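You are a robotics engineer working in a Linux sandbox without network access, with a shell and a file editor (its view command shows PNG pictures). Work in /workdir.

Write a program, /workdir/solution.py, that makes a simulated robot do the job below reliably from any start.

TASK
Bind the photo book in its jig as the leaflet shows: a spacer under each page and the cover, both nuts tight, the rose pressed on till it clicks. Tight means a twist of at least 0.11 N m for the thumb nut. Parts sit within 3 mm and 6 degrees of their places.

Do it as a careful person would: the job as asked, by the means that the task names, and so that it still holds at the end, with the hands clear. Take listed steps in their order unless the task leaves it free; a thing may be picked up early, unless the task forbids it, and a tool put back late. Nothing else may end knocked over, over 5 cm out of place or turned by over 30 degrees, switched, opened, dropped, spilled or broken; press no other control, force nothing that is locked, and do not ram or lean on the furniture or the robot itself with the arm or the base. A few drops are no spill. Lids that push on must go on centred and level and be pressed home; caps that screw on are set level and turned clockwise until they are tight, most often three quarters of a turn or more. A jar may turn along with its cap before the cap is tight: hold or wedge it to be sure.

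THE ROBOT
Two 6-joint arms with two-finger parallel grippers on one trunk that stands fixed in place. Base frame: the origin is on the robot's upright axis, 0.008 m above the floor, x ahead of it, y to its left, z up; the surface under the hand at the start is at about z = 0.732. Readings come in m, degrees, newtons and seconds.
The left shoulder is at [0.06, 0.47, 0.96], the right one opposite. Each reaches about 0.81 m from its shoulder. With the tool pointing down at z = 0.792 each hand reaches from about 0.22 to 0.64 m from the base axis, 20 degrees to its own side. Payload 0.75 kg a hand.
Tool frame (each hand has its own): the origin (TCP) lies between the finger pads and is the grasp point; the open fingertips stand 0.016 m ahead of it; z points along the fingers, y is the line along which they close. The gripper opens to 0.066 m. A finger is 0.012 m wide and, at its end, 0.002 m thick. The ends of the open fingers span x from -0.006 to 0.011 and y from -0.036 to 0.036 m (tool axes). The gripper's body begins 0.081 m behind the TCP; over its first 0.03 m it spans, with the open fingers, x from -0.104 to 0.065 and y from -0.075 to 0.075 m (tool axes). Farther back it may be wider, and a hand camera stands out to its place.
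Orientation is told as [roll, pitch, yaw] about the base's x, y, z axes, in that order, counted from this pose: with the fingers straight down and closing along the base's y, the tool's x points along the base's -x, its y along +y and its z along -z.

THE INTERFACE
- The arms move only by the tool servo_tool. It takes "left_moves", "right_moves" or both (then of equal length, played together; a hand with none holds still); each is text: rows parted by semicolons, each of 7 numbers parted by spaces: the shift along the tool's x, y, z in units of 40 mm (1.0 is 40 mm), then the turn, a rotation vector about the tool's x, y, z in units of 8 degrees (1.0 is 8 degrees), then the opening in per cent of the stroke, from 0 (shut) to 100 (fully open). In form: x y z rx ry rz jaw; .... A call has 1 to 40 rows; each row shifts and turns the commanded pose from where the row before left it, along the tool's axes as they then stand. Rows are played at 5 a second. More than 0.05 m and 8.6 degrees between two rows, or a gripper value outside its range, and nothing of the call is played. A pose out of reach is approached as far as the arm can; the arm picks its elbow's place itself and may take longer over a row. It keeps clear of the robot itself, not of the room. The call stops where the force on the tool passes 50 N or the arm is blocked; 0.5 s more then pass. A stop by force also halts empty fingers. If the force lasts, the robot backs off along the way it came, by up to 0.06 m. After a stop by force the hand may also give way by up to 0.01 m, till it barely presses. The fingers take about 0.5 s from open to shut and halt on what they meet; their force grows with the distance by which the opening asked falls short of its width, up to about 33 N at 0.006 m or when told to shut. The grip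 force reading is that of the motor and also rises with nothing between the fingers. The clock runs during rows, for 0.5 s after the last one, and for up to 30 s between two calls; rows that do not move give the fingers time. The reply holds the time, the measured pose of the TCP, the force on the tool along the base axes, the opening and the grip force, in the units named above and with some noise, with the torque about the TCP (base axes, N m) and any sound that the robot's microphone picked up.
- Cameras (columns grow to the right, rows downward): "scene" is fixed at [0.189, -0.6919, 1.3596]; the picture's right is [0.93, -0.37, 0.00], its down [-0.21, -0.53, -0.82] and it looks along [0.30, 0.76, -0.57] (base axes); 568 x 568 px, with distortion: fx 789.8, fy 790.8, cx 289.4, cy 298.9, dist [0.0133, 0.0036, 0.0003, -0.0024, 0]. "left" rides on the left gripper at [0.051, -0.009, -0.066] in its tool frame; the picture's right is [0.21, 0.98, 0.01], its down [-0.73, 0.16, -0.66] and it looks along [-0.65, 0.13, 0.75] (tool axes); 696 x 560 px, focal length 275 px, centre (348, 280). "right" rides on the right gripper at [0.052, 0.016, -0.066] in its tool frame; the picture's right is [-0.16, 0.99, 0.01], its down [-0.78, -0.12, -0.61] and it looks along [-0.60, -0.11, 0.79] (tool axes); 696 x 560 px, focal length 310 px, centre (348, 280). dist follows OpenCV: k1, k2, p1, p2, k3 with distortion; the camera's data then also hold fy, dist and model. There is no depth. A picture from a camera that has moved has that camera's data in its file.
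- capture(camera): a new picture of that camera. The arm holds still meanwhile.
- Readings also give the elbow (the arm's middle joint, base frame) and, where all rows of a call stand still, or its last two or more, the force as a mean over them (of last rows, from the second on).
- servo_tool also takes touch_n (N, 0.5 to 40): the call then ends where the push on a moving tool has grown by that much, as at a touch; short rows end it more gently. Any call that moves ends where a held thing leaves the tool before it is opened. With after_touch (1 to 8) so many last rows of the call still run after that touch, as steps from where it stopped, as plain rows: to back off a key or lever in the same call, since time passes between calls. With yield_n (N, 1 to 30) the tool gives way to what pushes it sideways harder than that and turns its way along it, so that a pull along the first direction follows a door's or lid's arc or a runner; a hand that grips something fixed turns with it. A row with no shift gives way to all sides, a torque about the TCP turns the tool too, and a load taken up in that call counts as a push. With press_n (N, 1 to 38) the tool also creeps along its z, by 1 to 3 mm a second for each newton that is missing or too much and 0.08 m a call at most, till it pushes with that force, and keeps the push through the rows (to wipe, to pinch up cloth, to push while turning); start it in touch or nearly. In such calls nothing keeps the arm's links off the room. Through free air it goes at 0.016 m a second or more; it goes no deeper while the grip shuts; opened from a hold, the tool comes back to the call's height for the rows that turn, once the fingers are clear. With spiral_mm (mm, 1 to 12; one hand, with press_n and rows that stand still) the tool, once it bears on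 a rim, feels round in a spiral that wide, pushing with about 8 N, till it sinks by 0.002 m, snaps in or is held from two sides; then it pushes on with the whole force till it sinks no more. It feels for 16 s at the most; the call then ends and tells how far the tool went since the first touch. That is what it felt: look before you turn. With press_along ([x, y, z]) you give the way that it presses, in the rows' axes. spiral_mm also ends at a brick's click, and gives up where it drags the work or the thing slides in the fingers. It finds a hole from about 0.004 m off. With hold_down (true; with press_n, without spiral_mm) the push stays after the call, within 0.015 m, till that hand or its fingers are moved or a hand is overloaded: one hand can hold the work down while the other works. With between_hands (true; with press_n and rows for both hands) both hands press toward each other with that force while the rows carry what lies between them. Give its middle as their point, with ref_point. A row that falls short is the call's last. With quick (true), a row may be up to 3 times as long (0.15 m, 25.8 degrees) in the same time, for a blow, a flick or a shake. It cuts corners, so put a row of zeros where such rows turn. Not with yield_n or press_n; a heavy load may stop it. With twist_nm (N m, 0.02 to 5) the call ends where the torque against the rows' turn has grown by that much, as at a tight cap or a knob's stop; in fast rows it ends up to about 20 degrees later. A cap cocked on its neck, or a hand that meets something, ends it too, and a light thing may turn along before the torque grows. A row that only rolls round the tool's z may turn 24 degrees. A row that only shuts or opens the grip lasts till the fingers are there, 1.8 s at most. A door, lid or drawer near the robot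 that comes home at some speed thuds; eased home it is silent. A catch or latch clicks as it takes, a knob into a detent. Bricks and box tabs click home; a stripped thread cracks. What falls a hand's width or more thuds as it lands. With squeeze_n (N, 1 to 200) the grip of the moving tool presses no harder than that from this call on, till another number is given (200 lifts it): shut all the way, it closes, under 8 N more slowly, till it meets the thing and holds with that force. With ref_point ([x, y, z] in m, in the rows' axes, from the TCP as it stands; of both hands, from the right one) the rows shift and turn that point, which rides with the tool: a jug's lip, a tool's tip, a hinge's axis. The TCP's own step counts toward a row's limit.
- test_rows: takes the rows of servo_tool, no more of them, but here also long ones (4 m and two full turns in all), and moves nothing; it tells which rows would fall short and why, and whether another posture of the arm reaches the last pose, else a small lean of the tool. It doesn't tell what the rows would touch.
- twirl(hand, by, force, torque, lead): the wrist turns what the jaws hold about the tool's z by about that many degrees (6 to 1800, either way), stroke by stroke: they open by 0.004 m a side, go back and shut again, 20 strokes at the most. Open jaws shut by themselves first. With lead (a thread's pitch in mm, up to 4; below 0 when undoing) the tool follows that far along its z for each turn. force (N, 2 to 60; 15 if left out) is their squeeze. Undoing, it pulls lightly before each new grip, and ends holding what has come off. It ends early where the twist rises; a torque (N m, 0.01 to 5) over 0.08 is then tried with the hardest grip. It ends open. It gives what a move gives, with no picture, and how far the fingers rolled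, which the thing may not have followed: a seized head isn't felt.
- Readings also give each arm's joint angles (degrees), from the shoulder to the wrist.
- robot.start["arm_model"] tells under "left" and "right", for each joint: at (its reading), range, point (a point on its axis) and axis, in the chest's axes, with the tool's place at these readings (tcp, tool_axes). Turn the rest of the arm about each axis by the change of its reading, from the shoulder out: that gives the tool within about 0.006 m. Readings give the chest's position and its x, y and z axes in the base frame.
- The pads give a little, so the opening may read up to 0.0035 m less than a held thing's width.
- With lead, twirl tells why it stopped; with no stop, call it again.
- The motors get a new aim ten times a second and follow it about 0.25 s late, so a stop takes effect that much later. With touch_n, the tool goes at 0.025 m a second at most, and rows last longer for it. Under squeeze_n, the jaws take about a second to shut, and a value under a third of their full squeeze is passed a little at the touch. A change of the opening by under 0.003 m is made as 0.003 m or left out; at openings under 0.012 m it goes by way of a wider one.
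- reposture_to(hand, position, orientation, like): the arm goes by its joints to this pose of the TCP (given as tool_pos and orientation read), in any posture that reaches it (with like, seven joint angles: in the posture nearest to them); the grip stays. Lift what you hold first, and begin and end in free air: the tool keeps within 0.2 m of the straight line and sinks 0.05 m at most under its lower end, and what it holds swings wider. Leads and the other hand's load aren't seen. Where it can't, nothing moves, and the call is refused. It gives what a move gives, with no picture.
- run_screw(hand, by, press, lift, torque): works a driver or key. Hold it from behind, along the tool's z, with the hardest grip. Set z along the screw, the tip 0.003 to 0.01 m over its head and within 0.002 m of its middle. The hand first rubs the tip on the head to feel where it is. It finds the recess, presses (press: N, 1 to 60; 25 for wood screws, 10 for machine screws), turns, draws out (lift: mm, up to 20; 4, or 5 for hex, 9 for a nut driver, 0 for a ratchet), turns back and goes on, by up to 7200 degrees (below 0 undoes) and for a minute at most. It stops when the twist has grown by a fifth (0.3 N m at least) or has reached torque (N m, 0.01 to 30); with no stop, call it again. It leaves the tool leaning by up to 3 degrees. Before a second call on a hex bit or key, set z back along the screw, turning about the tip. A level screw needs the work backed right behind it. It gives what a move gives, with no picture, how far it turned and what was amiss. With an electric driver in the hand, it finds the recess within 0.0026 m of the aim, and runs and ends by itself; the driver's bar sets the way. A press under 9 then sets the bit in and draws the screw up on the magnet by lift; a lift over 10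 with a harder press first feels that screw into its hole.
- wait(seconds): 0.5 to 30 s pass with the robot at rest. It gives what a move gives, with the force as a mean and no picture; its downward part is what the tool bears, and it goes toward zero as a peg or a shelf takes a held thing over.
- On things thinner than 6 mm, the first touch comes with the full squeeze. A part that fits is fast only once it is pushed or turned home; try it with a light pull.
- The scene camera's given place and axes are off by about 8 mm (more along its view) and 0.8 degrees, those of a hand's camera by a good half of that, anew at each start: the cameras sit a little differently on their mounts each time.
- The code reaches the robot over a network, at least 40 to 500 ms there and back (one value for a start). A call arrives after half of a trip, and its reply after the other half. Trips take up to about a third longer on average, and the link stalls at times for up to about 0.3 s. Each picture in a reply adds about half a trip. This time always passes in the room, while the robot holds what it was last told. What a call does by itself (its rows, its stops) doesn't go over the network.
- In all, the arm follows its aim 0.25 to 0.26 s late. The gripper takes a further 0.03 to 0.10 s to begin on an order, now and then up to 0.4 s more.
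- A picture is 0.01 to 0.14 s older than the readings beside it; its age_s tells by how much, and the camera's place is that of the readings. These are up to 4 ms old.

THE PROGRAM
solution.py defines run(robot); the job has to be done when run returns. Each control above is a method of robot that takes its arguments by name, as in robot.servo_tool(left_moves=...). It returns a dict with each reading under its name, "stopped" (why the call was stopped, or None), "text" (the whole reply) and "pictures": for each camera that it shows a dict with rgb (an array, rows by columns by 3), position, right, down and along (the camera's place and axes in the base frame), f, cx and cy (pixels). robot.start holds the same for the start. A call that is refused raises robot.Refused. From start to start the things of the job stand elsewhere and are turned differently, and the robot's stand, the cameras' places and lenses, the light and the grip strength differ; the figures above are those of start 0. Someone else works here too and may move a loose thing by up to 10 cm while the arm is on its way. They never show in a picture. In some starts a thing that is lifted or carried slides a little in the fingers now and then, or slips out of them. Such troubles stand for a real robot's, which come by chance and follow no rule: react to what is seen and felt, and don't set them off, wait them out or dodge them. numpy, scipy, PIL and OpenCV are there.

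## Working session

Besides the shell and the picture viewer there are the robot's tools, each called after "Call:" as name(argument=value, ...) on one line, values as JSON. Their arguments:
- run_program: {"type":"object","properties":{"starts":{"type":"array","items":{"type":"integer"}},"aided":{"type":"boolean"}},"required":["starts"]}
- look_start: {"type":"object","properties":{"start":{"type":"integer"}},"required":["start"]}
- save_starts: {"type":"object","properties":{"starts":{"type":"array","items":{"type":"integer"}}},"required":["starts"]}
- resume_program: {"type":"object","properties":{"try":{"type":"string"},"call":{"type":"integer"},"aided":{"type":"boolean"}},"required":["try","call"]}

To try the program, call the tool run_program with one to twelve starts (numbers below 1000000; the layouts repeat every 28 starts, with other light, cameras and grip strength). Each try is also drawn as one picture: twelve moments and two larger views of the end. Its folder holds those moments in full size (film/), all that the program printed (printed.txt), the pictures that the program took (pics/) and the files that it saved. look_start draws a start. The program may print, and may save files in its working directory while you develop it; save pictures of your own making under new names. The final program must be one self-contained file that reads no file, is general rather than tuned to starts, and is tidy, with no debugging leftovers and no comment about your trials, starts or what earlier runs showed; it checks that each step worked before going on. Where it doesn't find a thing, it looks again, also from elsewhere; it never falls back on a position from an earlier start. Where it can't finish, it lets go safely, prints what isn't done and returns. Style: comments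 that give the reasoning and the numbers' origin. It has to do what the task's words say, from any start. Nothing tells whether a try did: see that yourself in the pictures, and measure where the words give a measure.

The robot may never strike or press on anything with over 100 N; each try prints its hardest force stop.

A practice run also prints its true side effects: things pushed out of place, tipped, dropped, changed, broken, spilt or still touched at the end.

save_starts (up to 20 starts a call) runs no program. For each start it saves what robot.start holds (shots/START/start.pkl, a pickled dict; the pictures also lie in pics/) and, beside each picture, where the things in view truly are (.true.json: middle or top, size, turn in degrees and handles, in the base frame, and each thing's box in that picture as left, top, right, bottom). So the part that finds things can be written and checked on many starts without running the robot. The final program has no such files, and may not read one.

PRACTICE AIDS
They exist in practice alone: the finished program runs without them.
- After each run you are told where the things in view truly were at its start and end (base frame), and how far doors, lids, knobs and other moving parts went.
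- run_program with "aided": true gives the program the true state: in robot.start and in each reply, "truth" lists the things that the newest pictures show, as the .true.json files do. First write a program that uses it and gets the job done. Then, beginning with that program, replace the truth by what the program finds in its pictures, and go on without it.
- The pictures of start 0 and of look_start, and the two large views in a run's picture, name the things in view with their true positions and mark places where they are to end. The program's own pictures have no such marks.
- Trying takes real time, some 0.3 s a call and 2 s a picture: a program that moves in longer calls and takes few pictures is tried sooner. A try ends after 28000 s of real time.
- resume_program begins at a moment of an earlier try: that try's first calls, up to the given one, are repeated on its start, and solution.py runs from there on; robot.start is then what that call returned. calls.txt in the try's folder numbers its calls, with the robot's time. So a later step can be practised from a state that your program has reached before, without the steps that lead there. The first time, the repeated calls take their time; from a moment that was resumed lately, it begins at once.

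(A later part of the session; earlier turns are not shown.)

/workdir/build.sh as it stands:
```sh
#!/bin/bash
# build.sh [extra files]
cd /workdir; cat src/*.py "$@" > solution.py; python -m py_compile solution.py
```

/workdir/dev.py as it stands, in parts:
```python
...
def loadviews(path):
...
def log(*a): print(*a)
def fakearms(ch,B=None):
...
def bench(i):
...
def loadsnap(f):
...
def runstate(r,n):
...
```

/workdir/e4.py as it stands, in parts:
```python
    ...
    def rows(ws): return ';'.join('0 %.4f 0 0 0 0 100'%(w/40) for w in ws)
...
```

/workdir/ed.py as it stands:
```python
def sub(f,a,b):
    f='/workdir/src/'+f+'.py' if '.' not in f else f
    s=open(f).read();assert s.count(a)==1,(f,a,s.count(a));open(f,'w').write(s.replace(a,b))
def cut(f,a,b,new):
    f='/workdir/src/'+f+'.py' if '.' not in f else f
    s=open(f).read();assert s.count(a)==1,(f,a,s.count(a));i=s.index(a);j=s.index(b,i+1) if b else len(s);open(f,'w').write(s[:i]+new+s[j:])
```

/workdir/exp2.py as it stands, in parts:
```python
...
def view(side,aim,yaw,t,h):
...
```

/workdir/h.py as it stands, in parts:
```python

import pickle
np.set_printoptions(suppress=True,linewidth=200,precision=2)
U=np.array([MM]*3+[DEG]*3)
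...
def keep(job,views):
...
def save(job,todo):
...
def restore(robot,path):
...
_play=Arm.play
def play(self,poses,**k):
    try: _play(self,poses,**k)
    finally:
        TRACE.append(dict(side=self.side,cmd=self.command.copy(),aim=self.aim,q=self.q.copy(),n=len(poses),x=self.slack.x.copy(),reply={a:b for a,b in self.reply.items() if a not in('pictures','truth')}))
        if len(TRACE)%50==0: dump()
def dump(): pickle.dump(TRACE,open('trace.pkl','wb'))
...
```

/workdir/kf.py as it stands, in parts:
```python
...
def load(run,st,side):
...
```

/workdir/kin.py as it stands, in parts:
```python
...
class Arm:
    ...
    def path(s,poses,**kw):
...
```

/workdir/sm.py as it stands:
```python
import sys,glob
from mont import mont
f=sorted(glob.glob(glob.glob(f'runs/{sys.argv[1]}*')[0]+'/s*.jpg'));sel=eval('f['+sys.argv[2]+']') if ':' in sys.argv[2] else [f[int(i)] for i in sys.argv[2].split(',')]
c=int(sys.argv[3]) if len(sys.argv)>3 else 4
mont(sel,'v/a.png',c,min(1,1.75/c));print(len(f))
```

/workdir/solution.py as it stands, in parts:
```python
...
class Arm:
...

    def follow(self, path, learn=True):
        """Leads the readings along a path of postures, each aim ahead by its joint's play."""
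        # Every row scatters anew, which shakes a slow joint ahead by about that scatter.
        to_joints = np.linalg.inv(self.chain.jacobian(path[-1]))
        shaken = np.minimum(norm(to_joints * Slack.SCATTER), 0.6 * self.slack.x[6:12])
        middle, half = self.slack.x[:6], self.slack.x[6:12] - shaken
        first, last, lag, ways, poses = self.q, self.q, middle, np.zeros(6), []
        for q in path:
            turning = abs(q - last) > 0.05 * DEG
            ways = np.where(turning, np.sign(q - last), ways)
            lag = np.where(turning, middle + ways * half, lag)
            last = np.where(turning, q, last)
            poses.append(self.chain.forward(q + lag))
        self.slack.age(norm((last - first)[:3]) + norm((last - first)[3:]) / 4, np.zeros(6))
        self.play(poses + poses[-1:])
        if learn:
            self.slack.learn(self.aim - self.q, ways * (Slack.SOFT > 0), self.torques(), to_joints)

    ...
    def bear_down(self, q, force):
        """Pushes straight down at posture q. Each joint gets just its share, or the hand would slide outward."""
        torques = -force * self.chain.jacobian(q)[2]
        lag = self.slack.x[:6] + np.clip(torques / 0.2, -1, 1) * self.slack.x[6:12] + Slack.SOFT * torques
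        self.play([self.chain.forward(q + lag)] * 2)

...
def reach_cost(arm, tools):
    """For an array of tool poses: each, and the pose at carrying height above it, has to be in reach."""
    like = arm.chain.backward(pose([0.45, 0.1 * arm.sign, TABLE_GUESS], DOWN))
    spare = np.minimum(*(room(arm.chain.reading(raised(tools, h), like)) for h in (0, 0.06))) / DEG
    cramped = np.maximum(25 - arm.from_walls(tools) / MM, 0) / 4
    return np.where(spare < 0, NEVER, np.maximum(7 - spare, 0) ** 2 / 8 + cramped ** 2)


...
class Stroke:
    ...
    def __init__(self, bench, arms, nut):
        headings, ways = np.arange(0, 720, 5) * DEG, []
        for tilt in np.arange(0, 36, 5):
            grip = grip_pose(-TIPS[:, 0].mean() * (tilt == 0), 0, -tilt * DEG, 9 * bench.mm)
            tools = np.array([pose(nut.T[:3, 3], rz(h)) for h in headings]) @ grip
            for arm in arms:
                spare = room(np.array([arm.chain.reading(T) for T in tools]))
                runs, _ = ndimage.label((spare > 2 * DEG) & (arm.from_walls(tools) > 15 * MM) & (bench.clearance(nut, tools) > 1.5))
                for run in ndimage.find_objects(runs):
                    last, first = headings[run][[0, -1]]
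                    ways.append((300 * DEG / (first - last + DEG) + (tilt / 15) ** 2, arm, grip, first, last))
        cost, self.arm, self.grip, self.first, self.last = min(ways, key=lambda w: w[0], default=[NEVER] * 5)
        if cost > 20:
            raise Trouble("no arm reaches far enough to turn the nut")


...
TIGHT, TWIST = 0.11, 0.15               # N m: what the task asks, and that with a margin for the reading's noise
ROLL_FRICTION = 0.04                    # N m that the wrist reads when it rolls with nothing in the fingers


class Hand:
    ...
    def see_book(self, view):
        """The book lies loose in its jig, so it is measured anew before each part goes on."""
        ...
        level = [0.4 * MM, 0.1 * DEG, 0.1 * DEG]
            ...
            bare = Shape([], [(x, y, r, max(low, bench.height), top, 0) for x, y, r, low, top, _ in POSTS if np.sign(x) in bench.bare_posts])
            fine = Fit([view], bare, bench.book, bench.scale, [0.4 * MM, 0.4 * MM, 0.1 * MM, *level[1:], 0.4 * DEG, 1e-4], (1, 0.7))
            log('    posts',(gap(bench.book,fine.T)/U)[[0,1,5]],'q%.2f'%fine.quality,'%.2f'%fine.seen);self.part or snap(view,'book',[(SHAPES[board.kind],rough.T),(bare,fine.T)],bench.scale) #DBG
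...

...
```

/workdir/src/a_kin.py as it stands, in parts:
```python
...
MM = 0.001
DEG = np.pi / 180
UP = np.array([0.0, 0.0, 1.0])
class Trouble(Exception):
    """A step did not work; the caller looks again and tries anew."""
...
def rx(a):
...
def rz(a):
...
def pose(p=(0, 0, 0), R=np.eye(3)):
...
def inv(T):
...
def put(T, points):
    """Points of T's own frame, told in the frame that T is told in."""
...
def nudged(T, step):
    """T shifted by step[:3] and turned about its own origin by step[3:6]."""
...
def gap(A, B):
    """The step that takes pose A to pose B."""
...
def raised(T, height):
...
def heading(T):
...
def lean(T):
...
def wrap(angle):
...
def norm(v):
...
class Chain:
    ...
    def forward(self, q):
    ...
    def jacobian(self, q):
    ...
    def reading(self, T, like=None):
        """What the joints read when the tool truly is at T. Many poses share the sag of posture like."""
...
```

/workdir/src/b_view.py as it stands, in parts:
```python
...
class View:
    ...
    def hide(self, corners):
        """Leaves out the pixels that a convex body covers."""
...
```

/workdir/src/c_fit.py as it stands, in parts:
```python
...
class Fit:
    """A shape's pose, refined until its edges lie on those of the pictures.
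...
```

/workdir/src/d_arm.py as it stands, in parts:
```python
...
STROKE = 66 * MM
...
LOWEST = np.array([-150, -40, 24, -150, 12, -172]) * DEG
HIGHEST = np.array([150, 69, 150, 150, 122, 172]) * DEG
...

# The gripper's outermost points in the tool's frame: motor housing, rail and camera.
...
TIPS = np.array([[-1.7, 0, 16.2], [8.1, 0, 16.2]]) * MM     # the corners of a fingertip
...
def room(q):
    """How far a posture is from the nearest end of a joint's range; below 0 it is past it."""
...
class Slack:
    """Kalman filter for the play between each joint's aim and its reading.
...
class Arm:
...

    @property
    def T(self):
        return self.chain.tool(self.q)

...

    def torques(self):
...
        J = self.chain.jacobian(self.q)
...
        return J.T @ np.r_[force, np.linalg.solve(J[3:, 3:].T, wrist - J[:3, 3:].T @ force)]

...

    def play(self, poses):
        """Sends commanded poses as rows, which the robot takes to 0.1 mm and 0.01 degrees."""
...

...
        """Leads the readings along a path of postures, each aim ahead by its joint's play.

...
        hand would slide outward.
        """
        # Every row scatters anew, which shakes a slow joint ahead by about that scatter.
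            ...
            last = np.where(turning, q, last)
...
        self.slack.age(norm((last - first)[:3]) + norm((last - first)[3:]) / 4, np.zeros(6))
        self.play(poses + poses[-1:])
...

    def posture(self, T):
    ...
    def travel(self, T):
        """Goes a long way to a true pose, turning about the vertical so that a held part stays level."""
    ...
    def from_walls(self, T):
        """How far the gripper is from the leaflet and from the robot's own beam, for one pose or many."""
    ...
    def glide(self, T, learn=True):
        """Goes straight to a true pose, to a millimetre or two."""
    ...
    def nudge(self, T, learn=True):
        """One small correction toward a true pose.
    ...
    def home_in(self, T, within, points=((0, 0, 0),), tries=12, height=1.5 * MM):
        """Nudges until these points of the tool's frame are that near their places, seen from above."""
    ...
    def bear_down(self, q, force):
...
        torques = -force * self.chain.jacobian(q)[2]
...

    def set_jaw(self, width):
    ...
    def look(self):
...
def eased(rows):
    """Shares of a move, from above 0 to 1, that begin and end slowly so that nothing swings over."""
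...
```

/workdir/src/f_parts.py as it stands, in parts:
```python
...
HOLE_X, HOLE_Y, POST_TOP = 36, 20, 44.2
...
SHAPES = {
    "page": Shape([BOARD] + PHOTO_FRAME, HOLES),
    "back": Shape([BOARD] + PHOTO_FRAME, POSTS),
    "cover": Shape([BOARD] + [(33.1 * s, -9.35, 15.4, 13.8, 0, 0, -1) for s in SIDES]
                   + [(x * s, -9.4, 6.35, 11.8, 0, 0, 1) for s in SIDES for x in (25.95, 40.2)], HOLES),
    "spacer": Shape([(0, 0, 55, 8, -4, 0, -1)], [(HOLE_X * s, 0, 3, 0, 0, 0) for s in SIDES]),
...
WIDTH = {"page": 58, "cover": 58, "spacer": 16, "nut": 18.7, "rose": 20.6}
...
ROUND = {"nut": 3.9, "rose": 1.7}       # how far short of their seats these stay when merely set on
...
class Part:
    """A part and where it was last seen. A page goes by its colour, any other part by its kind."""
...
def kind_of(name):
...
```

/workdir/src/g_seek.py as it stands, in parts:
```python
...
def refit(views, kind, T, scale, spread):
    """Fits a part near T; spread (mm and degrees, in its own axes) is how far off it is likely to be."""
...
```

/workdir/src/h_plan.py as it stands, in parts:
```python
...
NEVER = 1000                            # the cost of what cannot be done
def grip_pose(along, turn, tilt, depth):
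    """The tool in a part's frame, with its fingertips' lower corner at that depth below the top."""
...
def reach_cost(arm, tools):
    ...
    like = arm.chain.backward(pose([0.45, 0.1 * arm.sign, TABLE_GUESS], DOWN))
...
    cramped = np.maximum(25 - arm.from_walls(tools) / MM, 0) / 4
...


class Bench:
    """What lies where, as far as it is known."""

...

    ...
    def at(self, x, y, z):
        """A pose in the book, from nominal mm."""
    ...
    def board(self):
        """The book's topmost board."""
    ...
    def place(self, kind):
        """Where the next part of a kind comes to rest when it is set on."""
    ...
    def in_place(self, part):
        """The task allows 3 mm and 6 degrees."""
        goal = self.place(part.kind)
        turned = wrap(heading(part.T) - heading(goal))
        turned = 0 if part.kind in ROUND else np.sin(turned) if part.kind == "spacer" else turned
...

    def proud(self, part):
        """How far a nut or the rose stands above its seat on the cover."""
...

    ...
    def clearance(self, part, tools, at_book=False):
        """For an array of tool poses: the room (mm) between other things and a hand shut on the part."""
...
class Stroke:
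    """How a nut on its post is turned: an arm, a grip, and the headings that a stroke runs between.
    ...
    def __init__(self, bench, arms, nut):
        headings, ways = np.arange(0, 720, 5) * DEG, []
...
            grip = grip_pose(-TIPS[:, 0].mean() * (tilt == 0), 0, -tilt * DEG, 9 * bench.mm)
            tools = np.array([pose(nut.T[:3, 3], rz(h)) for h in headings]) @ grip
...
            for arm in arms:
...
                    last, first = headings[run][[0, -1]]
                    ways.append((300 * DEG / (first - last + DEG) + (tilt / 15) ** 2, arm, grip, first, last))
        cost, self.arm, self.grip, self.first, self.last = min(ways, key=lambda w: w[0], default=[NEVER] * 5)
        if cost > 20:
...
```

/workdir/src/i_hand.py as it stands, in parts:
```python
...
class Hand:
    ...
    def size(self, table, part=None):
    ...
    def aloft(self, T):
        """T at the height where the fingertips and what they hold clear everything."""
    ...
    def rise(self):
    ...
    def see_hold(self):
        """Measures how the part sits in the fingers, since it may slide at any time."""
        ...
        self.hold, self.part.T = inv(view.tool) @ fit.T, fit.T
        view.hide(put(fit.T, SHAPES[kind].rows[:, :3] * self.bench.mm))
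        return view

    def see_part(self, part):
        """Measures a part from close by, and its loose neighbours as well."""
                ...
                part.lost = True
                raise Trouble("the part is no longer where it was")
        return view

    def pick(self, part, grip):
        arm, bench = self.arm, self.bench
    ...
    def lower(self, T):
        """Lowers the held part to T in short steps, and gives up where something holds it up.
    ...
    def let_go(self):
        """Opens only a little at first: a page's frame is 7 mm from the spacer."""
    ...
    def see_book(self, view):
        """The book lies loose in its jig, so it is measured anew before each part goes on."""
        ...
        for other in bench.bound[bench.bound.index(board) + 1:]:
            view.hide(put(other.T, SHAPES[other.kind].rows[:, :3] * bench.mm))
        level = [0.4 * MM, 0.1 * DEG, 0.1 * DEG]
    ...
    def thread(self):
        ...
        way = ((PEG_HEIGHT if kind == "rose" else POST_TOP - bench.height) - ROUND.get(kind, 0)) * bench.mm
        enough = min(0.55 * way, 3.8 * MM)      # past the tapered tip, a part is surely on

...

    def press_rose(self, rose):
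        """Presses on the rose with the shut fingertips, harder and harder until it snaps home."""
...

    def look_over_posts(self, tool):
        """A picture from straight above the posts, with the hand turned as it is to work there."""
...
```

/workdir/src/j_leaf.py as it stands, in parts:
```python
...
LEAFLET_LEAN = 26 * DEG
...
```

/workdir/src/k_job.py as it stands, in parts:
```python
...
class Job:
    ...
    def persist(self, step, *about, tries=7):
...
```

View /workdir/v/a.png

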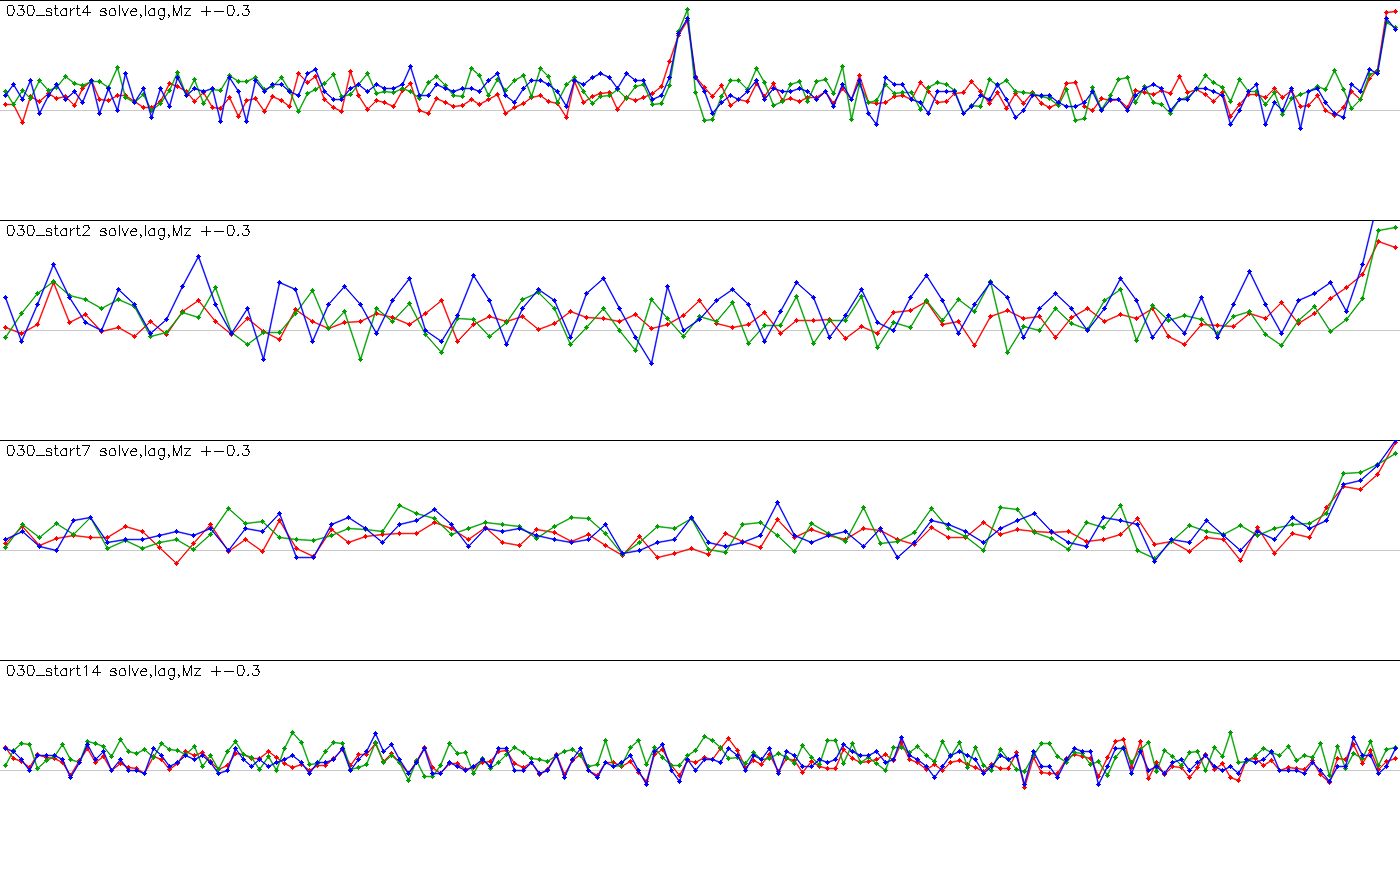

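```bash
cd /workdir && grep -h "above\|open\|push [36] \|end" runs/029*/log.txt | sed 's/cmd.*M \[[^]]*\]//' | cut -c1-150; python - <<'EOF'
from ed import *
cut('d_arm','    def torques(self):','    def play(self','''    def torques(self):
        """The motors' torques. The torque reading sums up the wrist's; the force then gives the rest."""
        J = self.chain.jacobian(self.q)
        force = -np.array(self.reply[self.side + "_contact_force"])
        wrist = -np.linalg.solve(J[3:, 3:], self.reply[self.side + "_torque"])
        return J.T @ np.r_[force, np.linalg.solve(J[3:, 3:].T, wrist - J[:3, 3:].T @ force)]

    def twist(self):
        """The torque against a clockwise turn about the vertical, from the roll joint, whose friction is least."""
        return (self.torques()[5] - ROLL_FRICTION) / np.linalg.solve(self.chain.jacobian(self.q)[3:, 3:], -UP)[2]

''')
sub('d_arm','''HIGHEST = np.array([150, 69, 150, 150, 122, 172]) * DEG
''','''HIGHEST = np.array([150, 69, 150, 150, 122, 172]) * DEG
STEADY_ELBOW = 45 * DEG                 # any straighter, and the rows' scatter makes the hand bob by millimetres
ROLL_FRICTION = 0.035                   # N m that the wrist reads when it rolls freely
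''')
sub('d_arm','''    def follow(self, path, learn=True):
        """Leads the readings along a path of postures, each aim ahead by its joint's play."""''','''    def follow(self, path, learn=True, force=0):
        """Leads the readings along a path of postures, each aim ahead by its joint's play.

        With a force it bears down meanwhile. Each joint gets just its share of that, or the
        hand would slide outward.
        """''')
sub('d_arm','''            poses.append(self.chain.forward(q + lag))
''','''            poses.append(self.chain.forward(q + lag - force * Slack.SOFT * self.chain.jacobian(q)[2]))
''')
sub('d_arm','''"""Pushes straight down at posture q. Each joint gets just its share, or the hand would slide outward."""''','''"""Pushes straight down at posture q, with at least that force."""''')
sub('i_hand','''ROLL_FRICTION = 0.04                    # N m that the wrist reads when it rolls with nothing in the fingers
''','')
cut('h_plan','''    spare = np.minimum(*(room''','''class Bench''','''    q, above = (arm.chain.reading(raised(tools, h), like) for h in (0, 0.06))
    spare = np.minimum(room(q), room(above)) / DEG
    cramped = np.maximum(25 - arm.from_walls(tools) / MM, 0) / 4
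    stretched = np.maximum(STEADY_ELBOW - q[..., 2], 0) / (7 * DEG)
    return np.where(spare < 0, NEVER, np.maximum(7 - spare, 0) ** 2 / 8 + cramped ** 2 + stretched ** 2)


''')
cut('h_plan','''        for tilt in np.arange(0, 36, 5):''','''        cost, self.arm''','''        for tilt in np.arange(0, 41, 5):
            grip = grip_pose(-TIPS[:, 0].mean() * (tilt == 0), 0, -tilt * DEG, 9 * bench.mm)
            tools = np.array([pose(nut.T[:3, 3], rz(h)) for h in headings]) @ grip
            clear = bench.clearance(nut, tools) > 1.5
            for arm in arms:
                q = np.array([arm.chain.reading(T) for T in tools])
                steady = (room(q) > 2 * DEG) & (q[:, 2] > STEADY_ELBOW - 9 * DEG)
                for run in ndimage.find_objects(ndimage.label(clear & steady & (arm.from_walls(tools) > 15 * MM))[0]):
                    last, first = headings[run][[0, -1]]
                    ways.append((300 * DEG / (first - last + DEG) + (tilt / 15) ** 2, arm, grip, first, last))
''')
cut('i_hand','''            fine = Fit([view], bare''','''            log('    posts\'''','''            starts = [bench.book] + [pose([*rough.T[:2, 3], bench.book[2, 3]] + 0.4 * MM * rz(k * 90 * DEG)[0], rz(heading(rough.T)))
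                                     for k in range(4)]
            spread = [0.4 * MM, 0.4 * MM, 0.1 * MM, *level[1:], 0.4 * DEG, 1e-4]
            fine = max((Fit([view], bare, T, bench.scale, spread, (1, 0.7)) for T in starts), key=lambda fit: fit.quality)
''')
EOF
cat > t9.py <<'EOF'
from dev import *
for i in range(18):
    ch,V=loadviews(f'cal/{i}.pkl');B=bench(i);A=fakearms(ch);B.loose=[];o=str(i)
    T=B.book@pose([0,.19,0],rx(90*DEG-LEAFLET_LEAN))
    for a in A: a.leaflet=np.r_[T[:3,2],-T[:3,2]@T[:3,3]]
    for n in ['spacer','pink']*4+['spacer','cover','nut','nut']:
        B.bound.append(Part(n,B.place(kind_of(n))))
        if n=='nut':
            try: s=Stroke(B,A,B.bound[-1]);o+='  %s d%.3f t%.0f s%.0f'%(s.arm.side[0],norm((B.bound[-1].T[:3,3]-s.arm.chain.shoulder)[:2]),180-lean(s.grip)/DEG,(s.first-s.last)/DEG)
            except Trouble as e: o+=' NONE'
    print(o)
EOF
python t9.py
```

```text
  5 above [-0.45  0.17  7.72]  [] ([0.428, -0.031, 0.785], -92.0, 0, [0.777, 0.793])
  5 SAVED above t 556.7
  6 open [ 0.43 -1.1   0.89]  [] ([0.429, -0.031, 0.779], -92.0, 0, [0.771, 0.786])
  7 push 3 [1.13 1.48 0.54]  [] ([0.429, -0.031, 0.777], -92.0, 0, [0.769, 0.785])
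  7 push 6 [0.48 1.06 0.44]  [] ([0.429, -0.031, 0.777], -92.0, 1, [0.769, 0.785])
  7 end [-1.13  0.1  20.9 ]  ['stops so far: 1, the hardest at 50 N'] ([0.43, -0.031, 0.777], -92.0, 0, [0.77, 0.785])
0  r d0.594 t5 s145  r d0.638 t20 s80
1  r d0.648 t25 s80  l d0.596 t10 s145
2  l d0.648 t25 s80  l d0.599 t10 s135
3  r d0.608 t10 s110  l d0.592 t5 s170
4  r d0.570 t0 s335  l d0.608 t10 s105
5  r d0.624 t15 s85  l d0.587 t0 s335
6  r d0.634 t20 s85  l d0.634 t20 s85
7  l d0.610 t15 s125  l d0.559 t0 s335
8  r d0.662 t25 s60  l d0.657 t25 s70
9  r d0.591 t5 s155  r d0.635 t20 s85
10  r d0.571 t0 s335  r d0.618 t15 s110
11  r d0.543 t0 s335  r d0.586 t0 s335
12  l d0.655 t25 s70  l d0.608 t15 s130
13  r d0.544 t0 s335  r d0.593 t5 s160
14  r d0.597 t5 s135  l d0.598 t10 s145
15  r d0.529 t0 s335  r d0.579 t0 s335
16  r d0.669 t30 s70  l d0.632 t20 s90
17  l d0.589 t0 s335  l d0.539 t0 s335
```

```bash
cd /workdir && grep -B14 -A6 "nut left cost 1.2" runs/030_start7/log.txt | cut -c1-110; python sm.py 030_start7 112,113,114,147,151,152,183,184
```

```text
111     posts [0. 0. 0.] q0.00 0.01
111       home 11 [-0.37 -0.11  0.26  0.25  0.38 -0.03]
111       in [ 0.22 -0.51  2.03 -0.02  0.25 -0.03]
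111       in [ 0.4   0.39 -2.85  0.07  0.29  0.06]
111       in [ 0.3   0.18 -2.97 -0.02  0.25  0.06]
111       in [ 0.3   0.18 -2.97 -0.02  0.25  0.06]
111       in [ 0.3   0.28 -2.96 -0.02  0.25  0.06]
111     hold [ 0.03  0.02  0.07 -0.77 -0.43  0.01] q0.89 op16.1
112       lower [ 0.18  0.39  2.07 -0.79 -0.18  0.07]
112       lower [ 0.48  0.09  1.46 -0.88 -0.23  0.07]
112       lower [ 1.29 -0.4   1.15 -0.92 -0.36  0.08]
112       lower [ 0.29  0.4   4.9  -0.56  0.04 -0.03]
112       lower [ 0.89 -0.2   5.07 -0.74 -0.27 -0.02]
112     see nut [ 1.12 -0.59 -3.95  0.54 -0.25  3.66] z52.13 q0.94
113 nut left cost 1.2  [501.74  48.   795.11] tilt 10 u -4 t 858.7
113     book [ 0.84  0.23 -0.12 -0.04  0.   -0.87] q0.85
113     posts [ 0.34 -0.07 -0.01] q0.53 0.95
114     see nut [-0.76  0.33 -0.32 -0.17 -0.01 -0.  ] z51.92 q0.93
115     see nut [ 0.08  0.01 -0.16 -0.06  0.17  0.  ] z51.75 q0.88
116       home 1 [ 0.42 -0.14  0.7  -0.41 -0.06 -0.29]
116       nohome [ 0.25 -0.41  0.91  0.04 -0.29  0.1 ]
351
```

View /workdir/v/a.png

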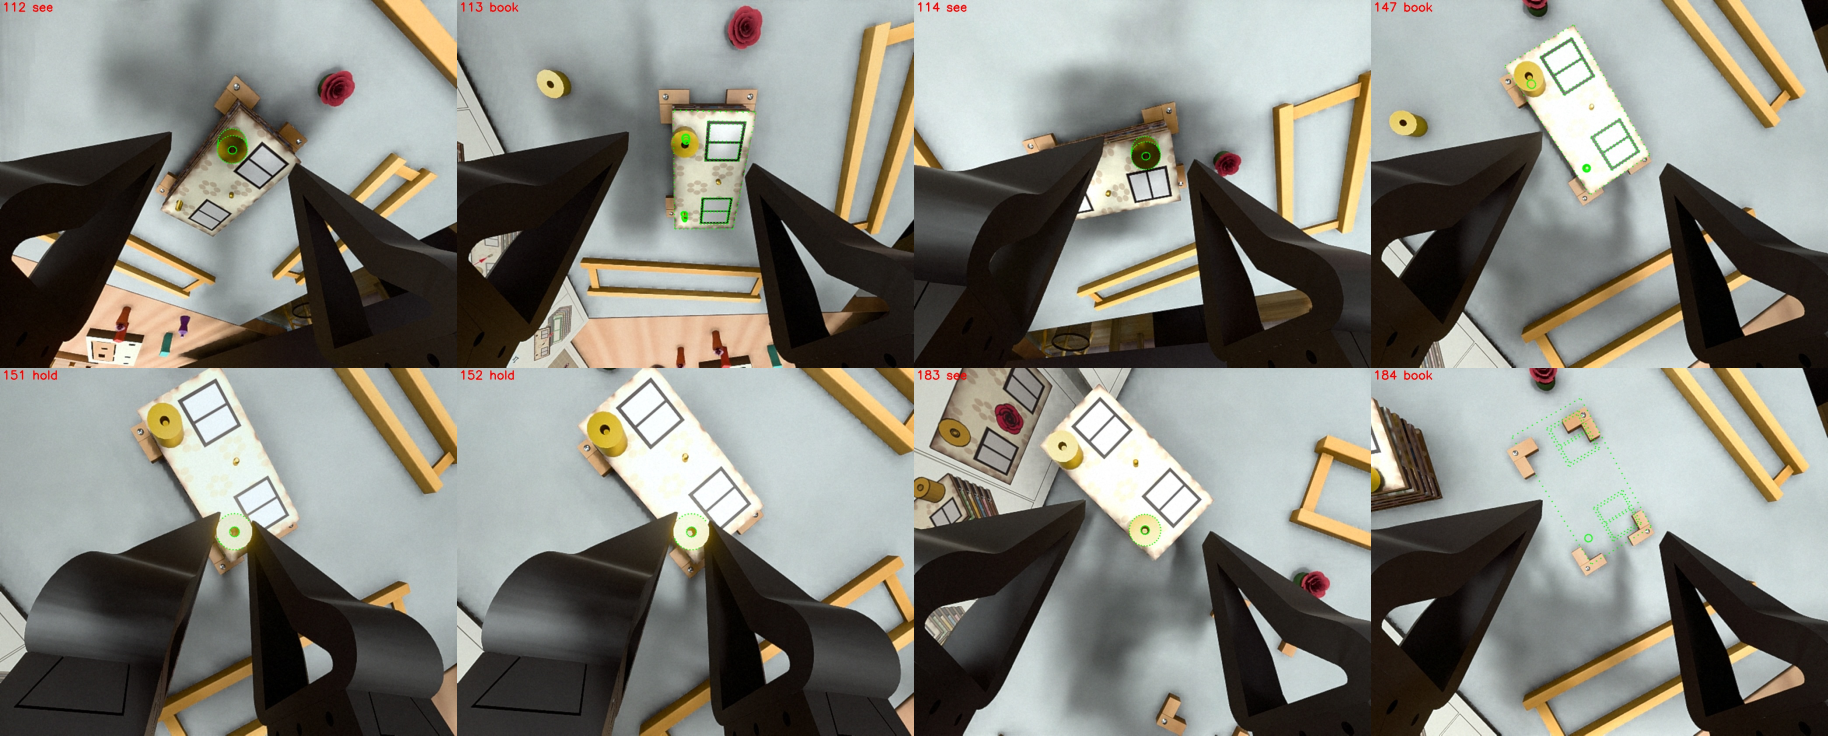

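```bash
cd /workdir && grep -A32 "nut left cost 15.1" runs/030_start7/log.txt | cut -c1-110; cat > t7.py <<'EOF'
from dev import *
r='030_start7';B,A=runstate(r,11);T=B.board.T
for i in [111,112,115,116,117,118,119,120,151,152,153,154,155]:
    v,name,Ts,sc=loadsnap(f'runs/{r}/s{i:03d}.pkl');v.hide(put(Ts[0],SHAPES['nut'].rows[:,:3]*B.mm))
    f=refit([v],'cover',T,sc,[2,2,2,1.5,1.5,1.5]);print(i,name,gap(T,f.T)/U,'q%.2f'%f.quality,put(inv(f.T)@Ts[0],[0,0,-12*B.mm])/B.mm)
EOF
python t7.py
```

```text
147 nut left cost 15.1  [600.    26.19 755.74] tilt 35 u -4 t 1285.3
147     book [ 0.97 -1.04  0.24 -0.01  0.02  1.29] q0.98
147     posts [ 0.13 -0.09 -0.1 ] q0.83 0.94
148     see nut [ 0.25  0.01  0.55 -0.12  0.09  0.  ] z10.41 q0.97
149     see nut [-0.13  0.31  0.8  -0.14  0.27 -0.  ] z10.67 q0.95
150       home 2 [-0.73  0.2   1.32  0.01  0.26  0.15]
150       home 1 [-0.15 -0.42  0.61  0.1   0.31  0.24]
150     shut op 16.7 gf 33.0 F [-20.9, 14.3, 5.3] M [-0.06, -0.29, 0.09]
150     hold [ 0.11  0.62  1.04 -0.47 -0.04  0.  ] q0.96 op16.7
151     hold [0.01 0.   0.04 3.21 1.77 9.42] q0.89 op16.7
152     book [-0.22 -0.12 -0.15  0.    0.02 -0.02] q0.98
152     posts [0. 0. 0.] q0.00 0.02
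152       home 2 [ 0.09 -0.35  0.85  0.22 -0.03  0.5 ]
152       in [-0.11 -0.55  1.56  0.1   0.13  0.4 ]
152       in [ 0.87 -0.57  1.64 -0.16  0.06  0.57]
152       in [ 1.08 -0.56  1.64 -0.23  0.01  0.43]
152       in [ 1.18 -0.56  1.64 -0.23  0.01  0.43]
152       in [ 0.88 -0.16  1.46 -0.1   0.11  0.41]
152     hold [ 0.06  0.01 -0.11  0.32  0.22 -0.  ] q0.78 op16.7
153     MISSED
153     hold [-0.01 -0.02  0.28  0.06  0.14 -0.  ] q0.80 op16.7
154     book [ 0.45 -0.14  0.19 -0.01  0.02 -0.09] q0.98
154     posts [0. 0. 0.] q0.00 0.02
154       home 1 [-0.19 -0.17  0.12 -0.15 -0.2   0.21]
154       in [ 0.8   0.43  1.42 -0.22 -0.24  0.27]
154       in [ 3.39  0.63  1.48 -0.43 -0.52  0.4 ]
154       in [-0.28  0.44  0.35  0.13  0.25  0.47]
154       in [-0.39  0.43 -0.05 -0.    0.16  0.29]
154       in [-0.29  0.43 -0.15 -0.07  0.11  0.24]
154       in [-0.39  0.43 -0.94 -0.01  0.16  0.29]
154       in [-0.81  0.91 -2.63  0.2   0.3   0.71]
154       in [-0.81  0.91 -2.73  0.2   0.3   0.71]
154     hold [ 0.04 -0.15  0.05  0.12  0.17  0.  ] q0.76 op16.8
111 hold [-0.13 -0.32  0.58 -1.01  0.37  0.53] q0.91 [35.85 19.75  4.03]
112 see [ 1.42 -0.98  0.86 -1.76 -0.28 -0.37] q0.94 [35.94 20.52  2.1 ]
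115 see [ 0.94 -0.73  1.11 -1.27 -0.03 -0.51] q0.89 [35.71 20.26  1.72]
116 hold [ 0.28  0.54  0.   -0.22  0.05  0.11] q0.85 [35.22 19.31 14.81]
117 hold [ 0.14 -0.09 -0.1  -0.09  0.33  0.12] q0.91 [37.52 20.51 15.93]
118 hold [-0.33  0.05 -0.08 -0.08  0.01  0.09] q0.88 [35.84 19.26  9.02]
119 hold [ 0.06  0.05  0.06 -0.03  0.25  0.09] q0.90 [36.67 19.53 16.91]
120 hold [ 0.59 -0.08 -0.   -0.18  0.33  0.25] q0.88 [35.91 19.39  8.72]
151 hold [ 0.76 -1.19 -0.08 -0.08  0.69  1.23] q0.90 [-36.1   19.25  18.17]
152 hold [ 1.19 -1.28  0.16 -0.15  0.69  1.15] q0.92 [-35.7   20.23  10.69]
153 hold [ 1.18 -1.31  0.08 -0.18  0.67  1.17] q0.91 [-35.21  20.16  18.41]
154 hold [ 0.77 -1.38  1.22 -0.68 -0.21  1.24] q0.92 [-36.35  20.25   5.6 ]
155 hold [-5.97  5.18  0.98 -5.06  2.47 -0.94] q0.14 [-52.2  -10.38  27.66]
```

```bash
cd /workdir && python - <<'EOF'
from ed import *
cut('i_hand','''        enough = min(0.55 * way''','''    def press_rose''','''        # A board has to be past the tapered tips. A round part slides on by itself, and a nut must
        # not be drawn back: once it has caught the thread, the whole book comes with it.
        enough = (1.4 if kind in ROUND else 3.8) * MM

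        def tool(height):
            return raised(bench.place(kind), way + height) @ inv(self.hold)

        def is_on():
            self.see_book(self.see_hold())
            return np.all(put(arm.T @ self.hold, holes)[:, 2] < put(tool(-enough) @ self.hold, holes)[:, 2])

        arm.travel(self.aloft(tool(0)))
        for attempt in range(9):
            if attempt % 2:
                # The miss may have shifted the book. From in front, the part does not hide it.
                grip = inv(self.hold)
                aside = [-np.sign(grip[0, 0]) * 30 * MM - grip[0, 3], -WIDTH[kind] * MM - 12 * MM, 0]
                arm.travel(self.toward(self.aloft(tool(0)), bench.book[:3, :3] @ aside))
                self.see_book(self.see_hold())
                arm.travel(self.aloft(tool(0)))
            arm.glide(tool(7 * MM))
            self.see_book(self.see_hold())
            arm.home_in(pose(round_about(attempt // 2)) @ tool(2 * MM), 0.5 * MM, put(self.hold, holes), height=1.2 * MM)
            # Short steps keep the push light, or it would tip the book. They slant inward,
            # since a hand that is held up gives way outward by a third of the step.
            inward, stalls = -rz(arm.q[0])[:, 0], 0
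            while (height := arm.T[2, 3] - tool(0)[2, 3]) > -enough - 0.8 * MM and stalls < (4 if height > -0.6 * MM else 8):
                step = min(2.5 * MM, max(1.2 * MM, 2 * MM - height))
                aim = inward * step / 3 + round_about(attempt // 2 + max(stalls - 1, 0) * (height < -0.6 * MM))
                arm.nudge(pose(aim) @ tool(min(height, 0) - step), learn=height > 1.5 * MM and not stalls)
                log('      in',gap(tool(0),arm.T)/U) #DBG
                stalls += arm.T[2, 3] - tool(0)[2, 3] > height - 0.6 * MM
            if is_on():
                if kind not in ROUND:
                    self.lower(bench.place(kind))
                self.let_go()
                self.see_book(self.see_part(part))
                return
            log('    MISSED') #DBG
            arm.glide(tool(12 * MM))
        raise Trouble("the part did not go on")

    def turn_nut(self, nut, stroke):
        """Screws a nut down, stroke by stroke, and returns the twist (N m) that it took at the end."""
        arm, bench = self.arm, self.bench
        width, middle = self.size(WIDTH, nut), [inv(stroke.grip)[:3, 3]]

        def tool(turn):
            return pose(nut.T[:3, 3], rz(turn)) @ stroke.grip

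        arm.jaw, turn, twists = width + 12 * MM, stroke.first, [0, 0]
        arm.travel(self.aloft(tool(turn)))
        self.see_part(nut)
        arm.glide(tool(turn))
        # The thread takes five turns; beyond eight something is amiss.
        for _ in range(int(8 * 360 * DEG / (stroke.first - stroke.last)) + 2):
            if not self.see_book(self.see_part(nut)):
                raise Trouble("the book does not lie as it did")
            arm.home_in(tool(turn), 0.8 * MM, middle, 5)
            arm.set_jaw(0)
            if abs(arm.opening - width) > 4 * MM:
                raise Trouble("the fingers did not close on the nut")
            level = arm.T[2, 3] - tool(turn)[2, 3]
            L=[];n0=len(twists) #DBG
            while turn > stroke.last + 3 * DEG and np.mean(twists[-2:]) < TWIST:
                # Small errors are left alone, so that joints which need not turn stay still.
                off = (gap(tool(turn), arm.T) - np.r_[UP * level, 0, 0, 0]) * [1, 1, 1, 1, 1, 0]
                snug = max(twists[-3:]) > 0.07
                if snug and norm(off[:2]) > 2 * MM and turn < stroke.first:
                    break               # the pads are rolling off the nut
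                # The hand bears down all the while: lifted by 6 mm, the book would leave its jig.
                force = 2.5 + np.clip(off[2] / MM, -1, 2)
                off *= [1 if norm(off[:2]) < 1 * MM else 0.3] * 2 + [0, 1, 1, 0]
                left = turn - stroke.last
                step = left / np.ceil(left / ((9 if snug else 25) * DEG))
                arm.follow([arm.posture(nudged(tool(turn - s * step), off)) for s in (0.2, 0.5, 0.8, 1)], False, force)
                turn -= step
                twists.append(arm.twist())
                L.append(gap(raised(tool(turn),level),arm.T)[:5]/U[:5]) #DBG
            log('    stroke',np.round(np.array(twists[n0:])*100).astype(int),'lv%.1f'%(level/MM),'lo',np.min(L,0).round(1),'hi',np.max(L,0).round(1),'op%.1f'%(arm.opening/MM),'proud %.1f'%(bench.proud(nut)/MM)) #DBG
            arm.set_jaw(width + 12 * MM)
            if np.mean(twists[-2:]) >= TWIST:
                break
            arm.follow([arm.posture(raised(tool(turn + s * (stroke.first - turn)), MM)) for s in eased((stroke.first - turn) / (9 * DEG))])
            turn = stroke.first
        self.rise()
        self.see_book(self.see_part(nut))
        return np.convolve(twists, [0.5, 0.5]).max()

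''')
cut('i_hand','''    def look_over_posts''',None,'''    def toward(self, T, shift):
        """T shifted that far, or as far that way as the arm reaches."""
        poses = [pose(share * shift) @ T for share in (1, 0.75, 0.5, 0.25, 0)]
        return max(poses, key=lambda P: min(room(self.arm.chain.reading(P)), DEG))

    def look_over_posts(self, tool):
        """A picture from straight above the posts, with the hand turned as it is to work there."""
        across = self.bench.book[:3, 1]
        self.arm.jaw = STROKE
        self.arm.travel(self.toward(raised(self.aloft(tool), 15 * MM), across * (across @ (self.bench.at(0, HOLE_Y, 0) - tool)[:3, 3])))
        return self.arm.look()


def round_about(count):
    """No shift at first, then shifts of 0.7 mm, the tips' taper being 1 mm, in ever new directions."""
    return rz(count * 137 * DEG)[0] * 0.7 * MM * (count > 0)


''')
sub('i_hand','''                raise Trouble("the part is no longer where it was")
        return view
''','''                raise Trouble("the part is no longer where it was")
        view.hide(bench.outline(part))
        return view
''')
sub('i_hand','''        view.hide(put(fit.T, SHAPES[kind].rows[:, :3] * self.bench.mm))
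''','''        view.hide(self.bench.outline(self.part))
''')
sub('i_hand','''view.hide(put(other.T, SHAPES[other.kind].rows[:, :3] * bench.mm))''','view.hide(bench.outline(other))')
sub('h_plan','''    @property
    def board(self):''','''    def outline(self, part):
        return put(part.T, SHAPES[part.kind].rows[:, :3] * self.mm)

    @property
    def board(self):''')
cut('h_plan','''        goal = self.place(part.kind)
        turned''','''    def proud''','''        off = gap(self.place(part.kind), part.T)
        if part.kind in ROUND:          # on the tip will do, since it is pressed down afterwards
            return not part.lost and norm(off[:2]) < 3 * MM and abs(off[2]) < 4.5 * MM
        turned = wrap(heading(part.T) - heading(self.book))
        turned = np.sin(turned) if part.kind == "spacer" else turned
        return not part.lost and norm(off[:3]) < 2.5 * MM and np.hypot(lean(part.T), turned) < 5 * DEG

''')
sub('h.py','''    try: _play(self,poses,**k)
''','''    if os.path.exists('/workdir/STOP') or time.time()-T0>LIMIT: dump();raise SystemExit('dev time limit')
    try: _play(self,poses,**k)
''')
sub('h.py','import pickle\n','import pickle,os,time\nT0=time.time();LIMIT=65*60\n')
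EOF
cat > res.py <<'EOF'
def run(robot):
    import glob
    for f in sorted(glob.glob('/workdir/runs/%s*/at*.pkl'%RES)):
        if abs(max(d[0]['reply']['t'] for d in pickle.load(open(f,'rb'))[1])-robot.start['t'])<6:
            job,todo=restore(robot,f)
            if all(norm(np.array(a.reply[a.side+'_tool_pos'])-robot.start[a.side+'_tool_pos'])<.01 for a in job.arms): break
    else: raise SystemExit('no state')
    log('resumed',f);keep(job,[]);save(job,[0]*13)
    try:
        while len(todo)>UNTIL:
            save(job,todo)
            part = job.persist(job.mount, todo[0])
            if part.kind in ROUND:
                job.persist(job.tighten if part.kind == "nut" else job.press, part, tries=4)
            todo.pop(0)
        print("done")
    except Trouble as trouble:
        print(f"Not done: {', '.join(todo)} ({trouble}).")
    dump()
EOF
./build.sh h.py
```

```text
(no output)
```

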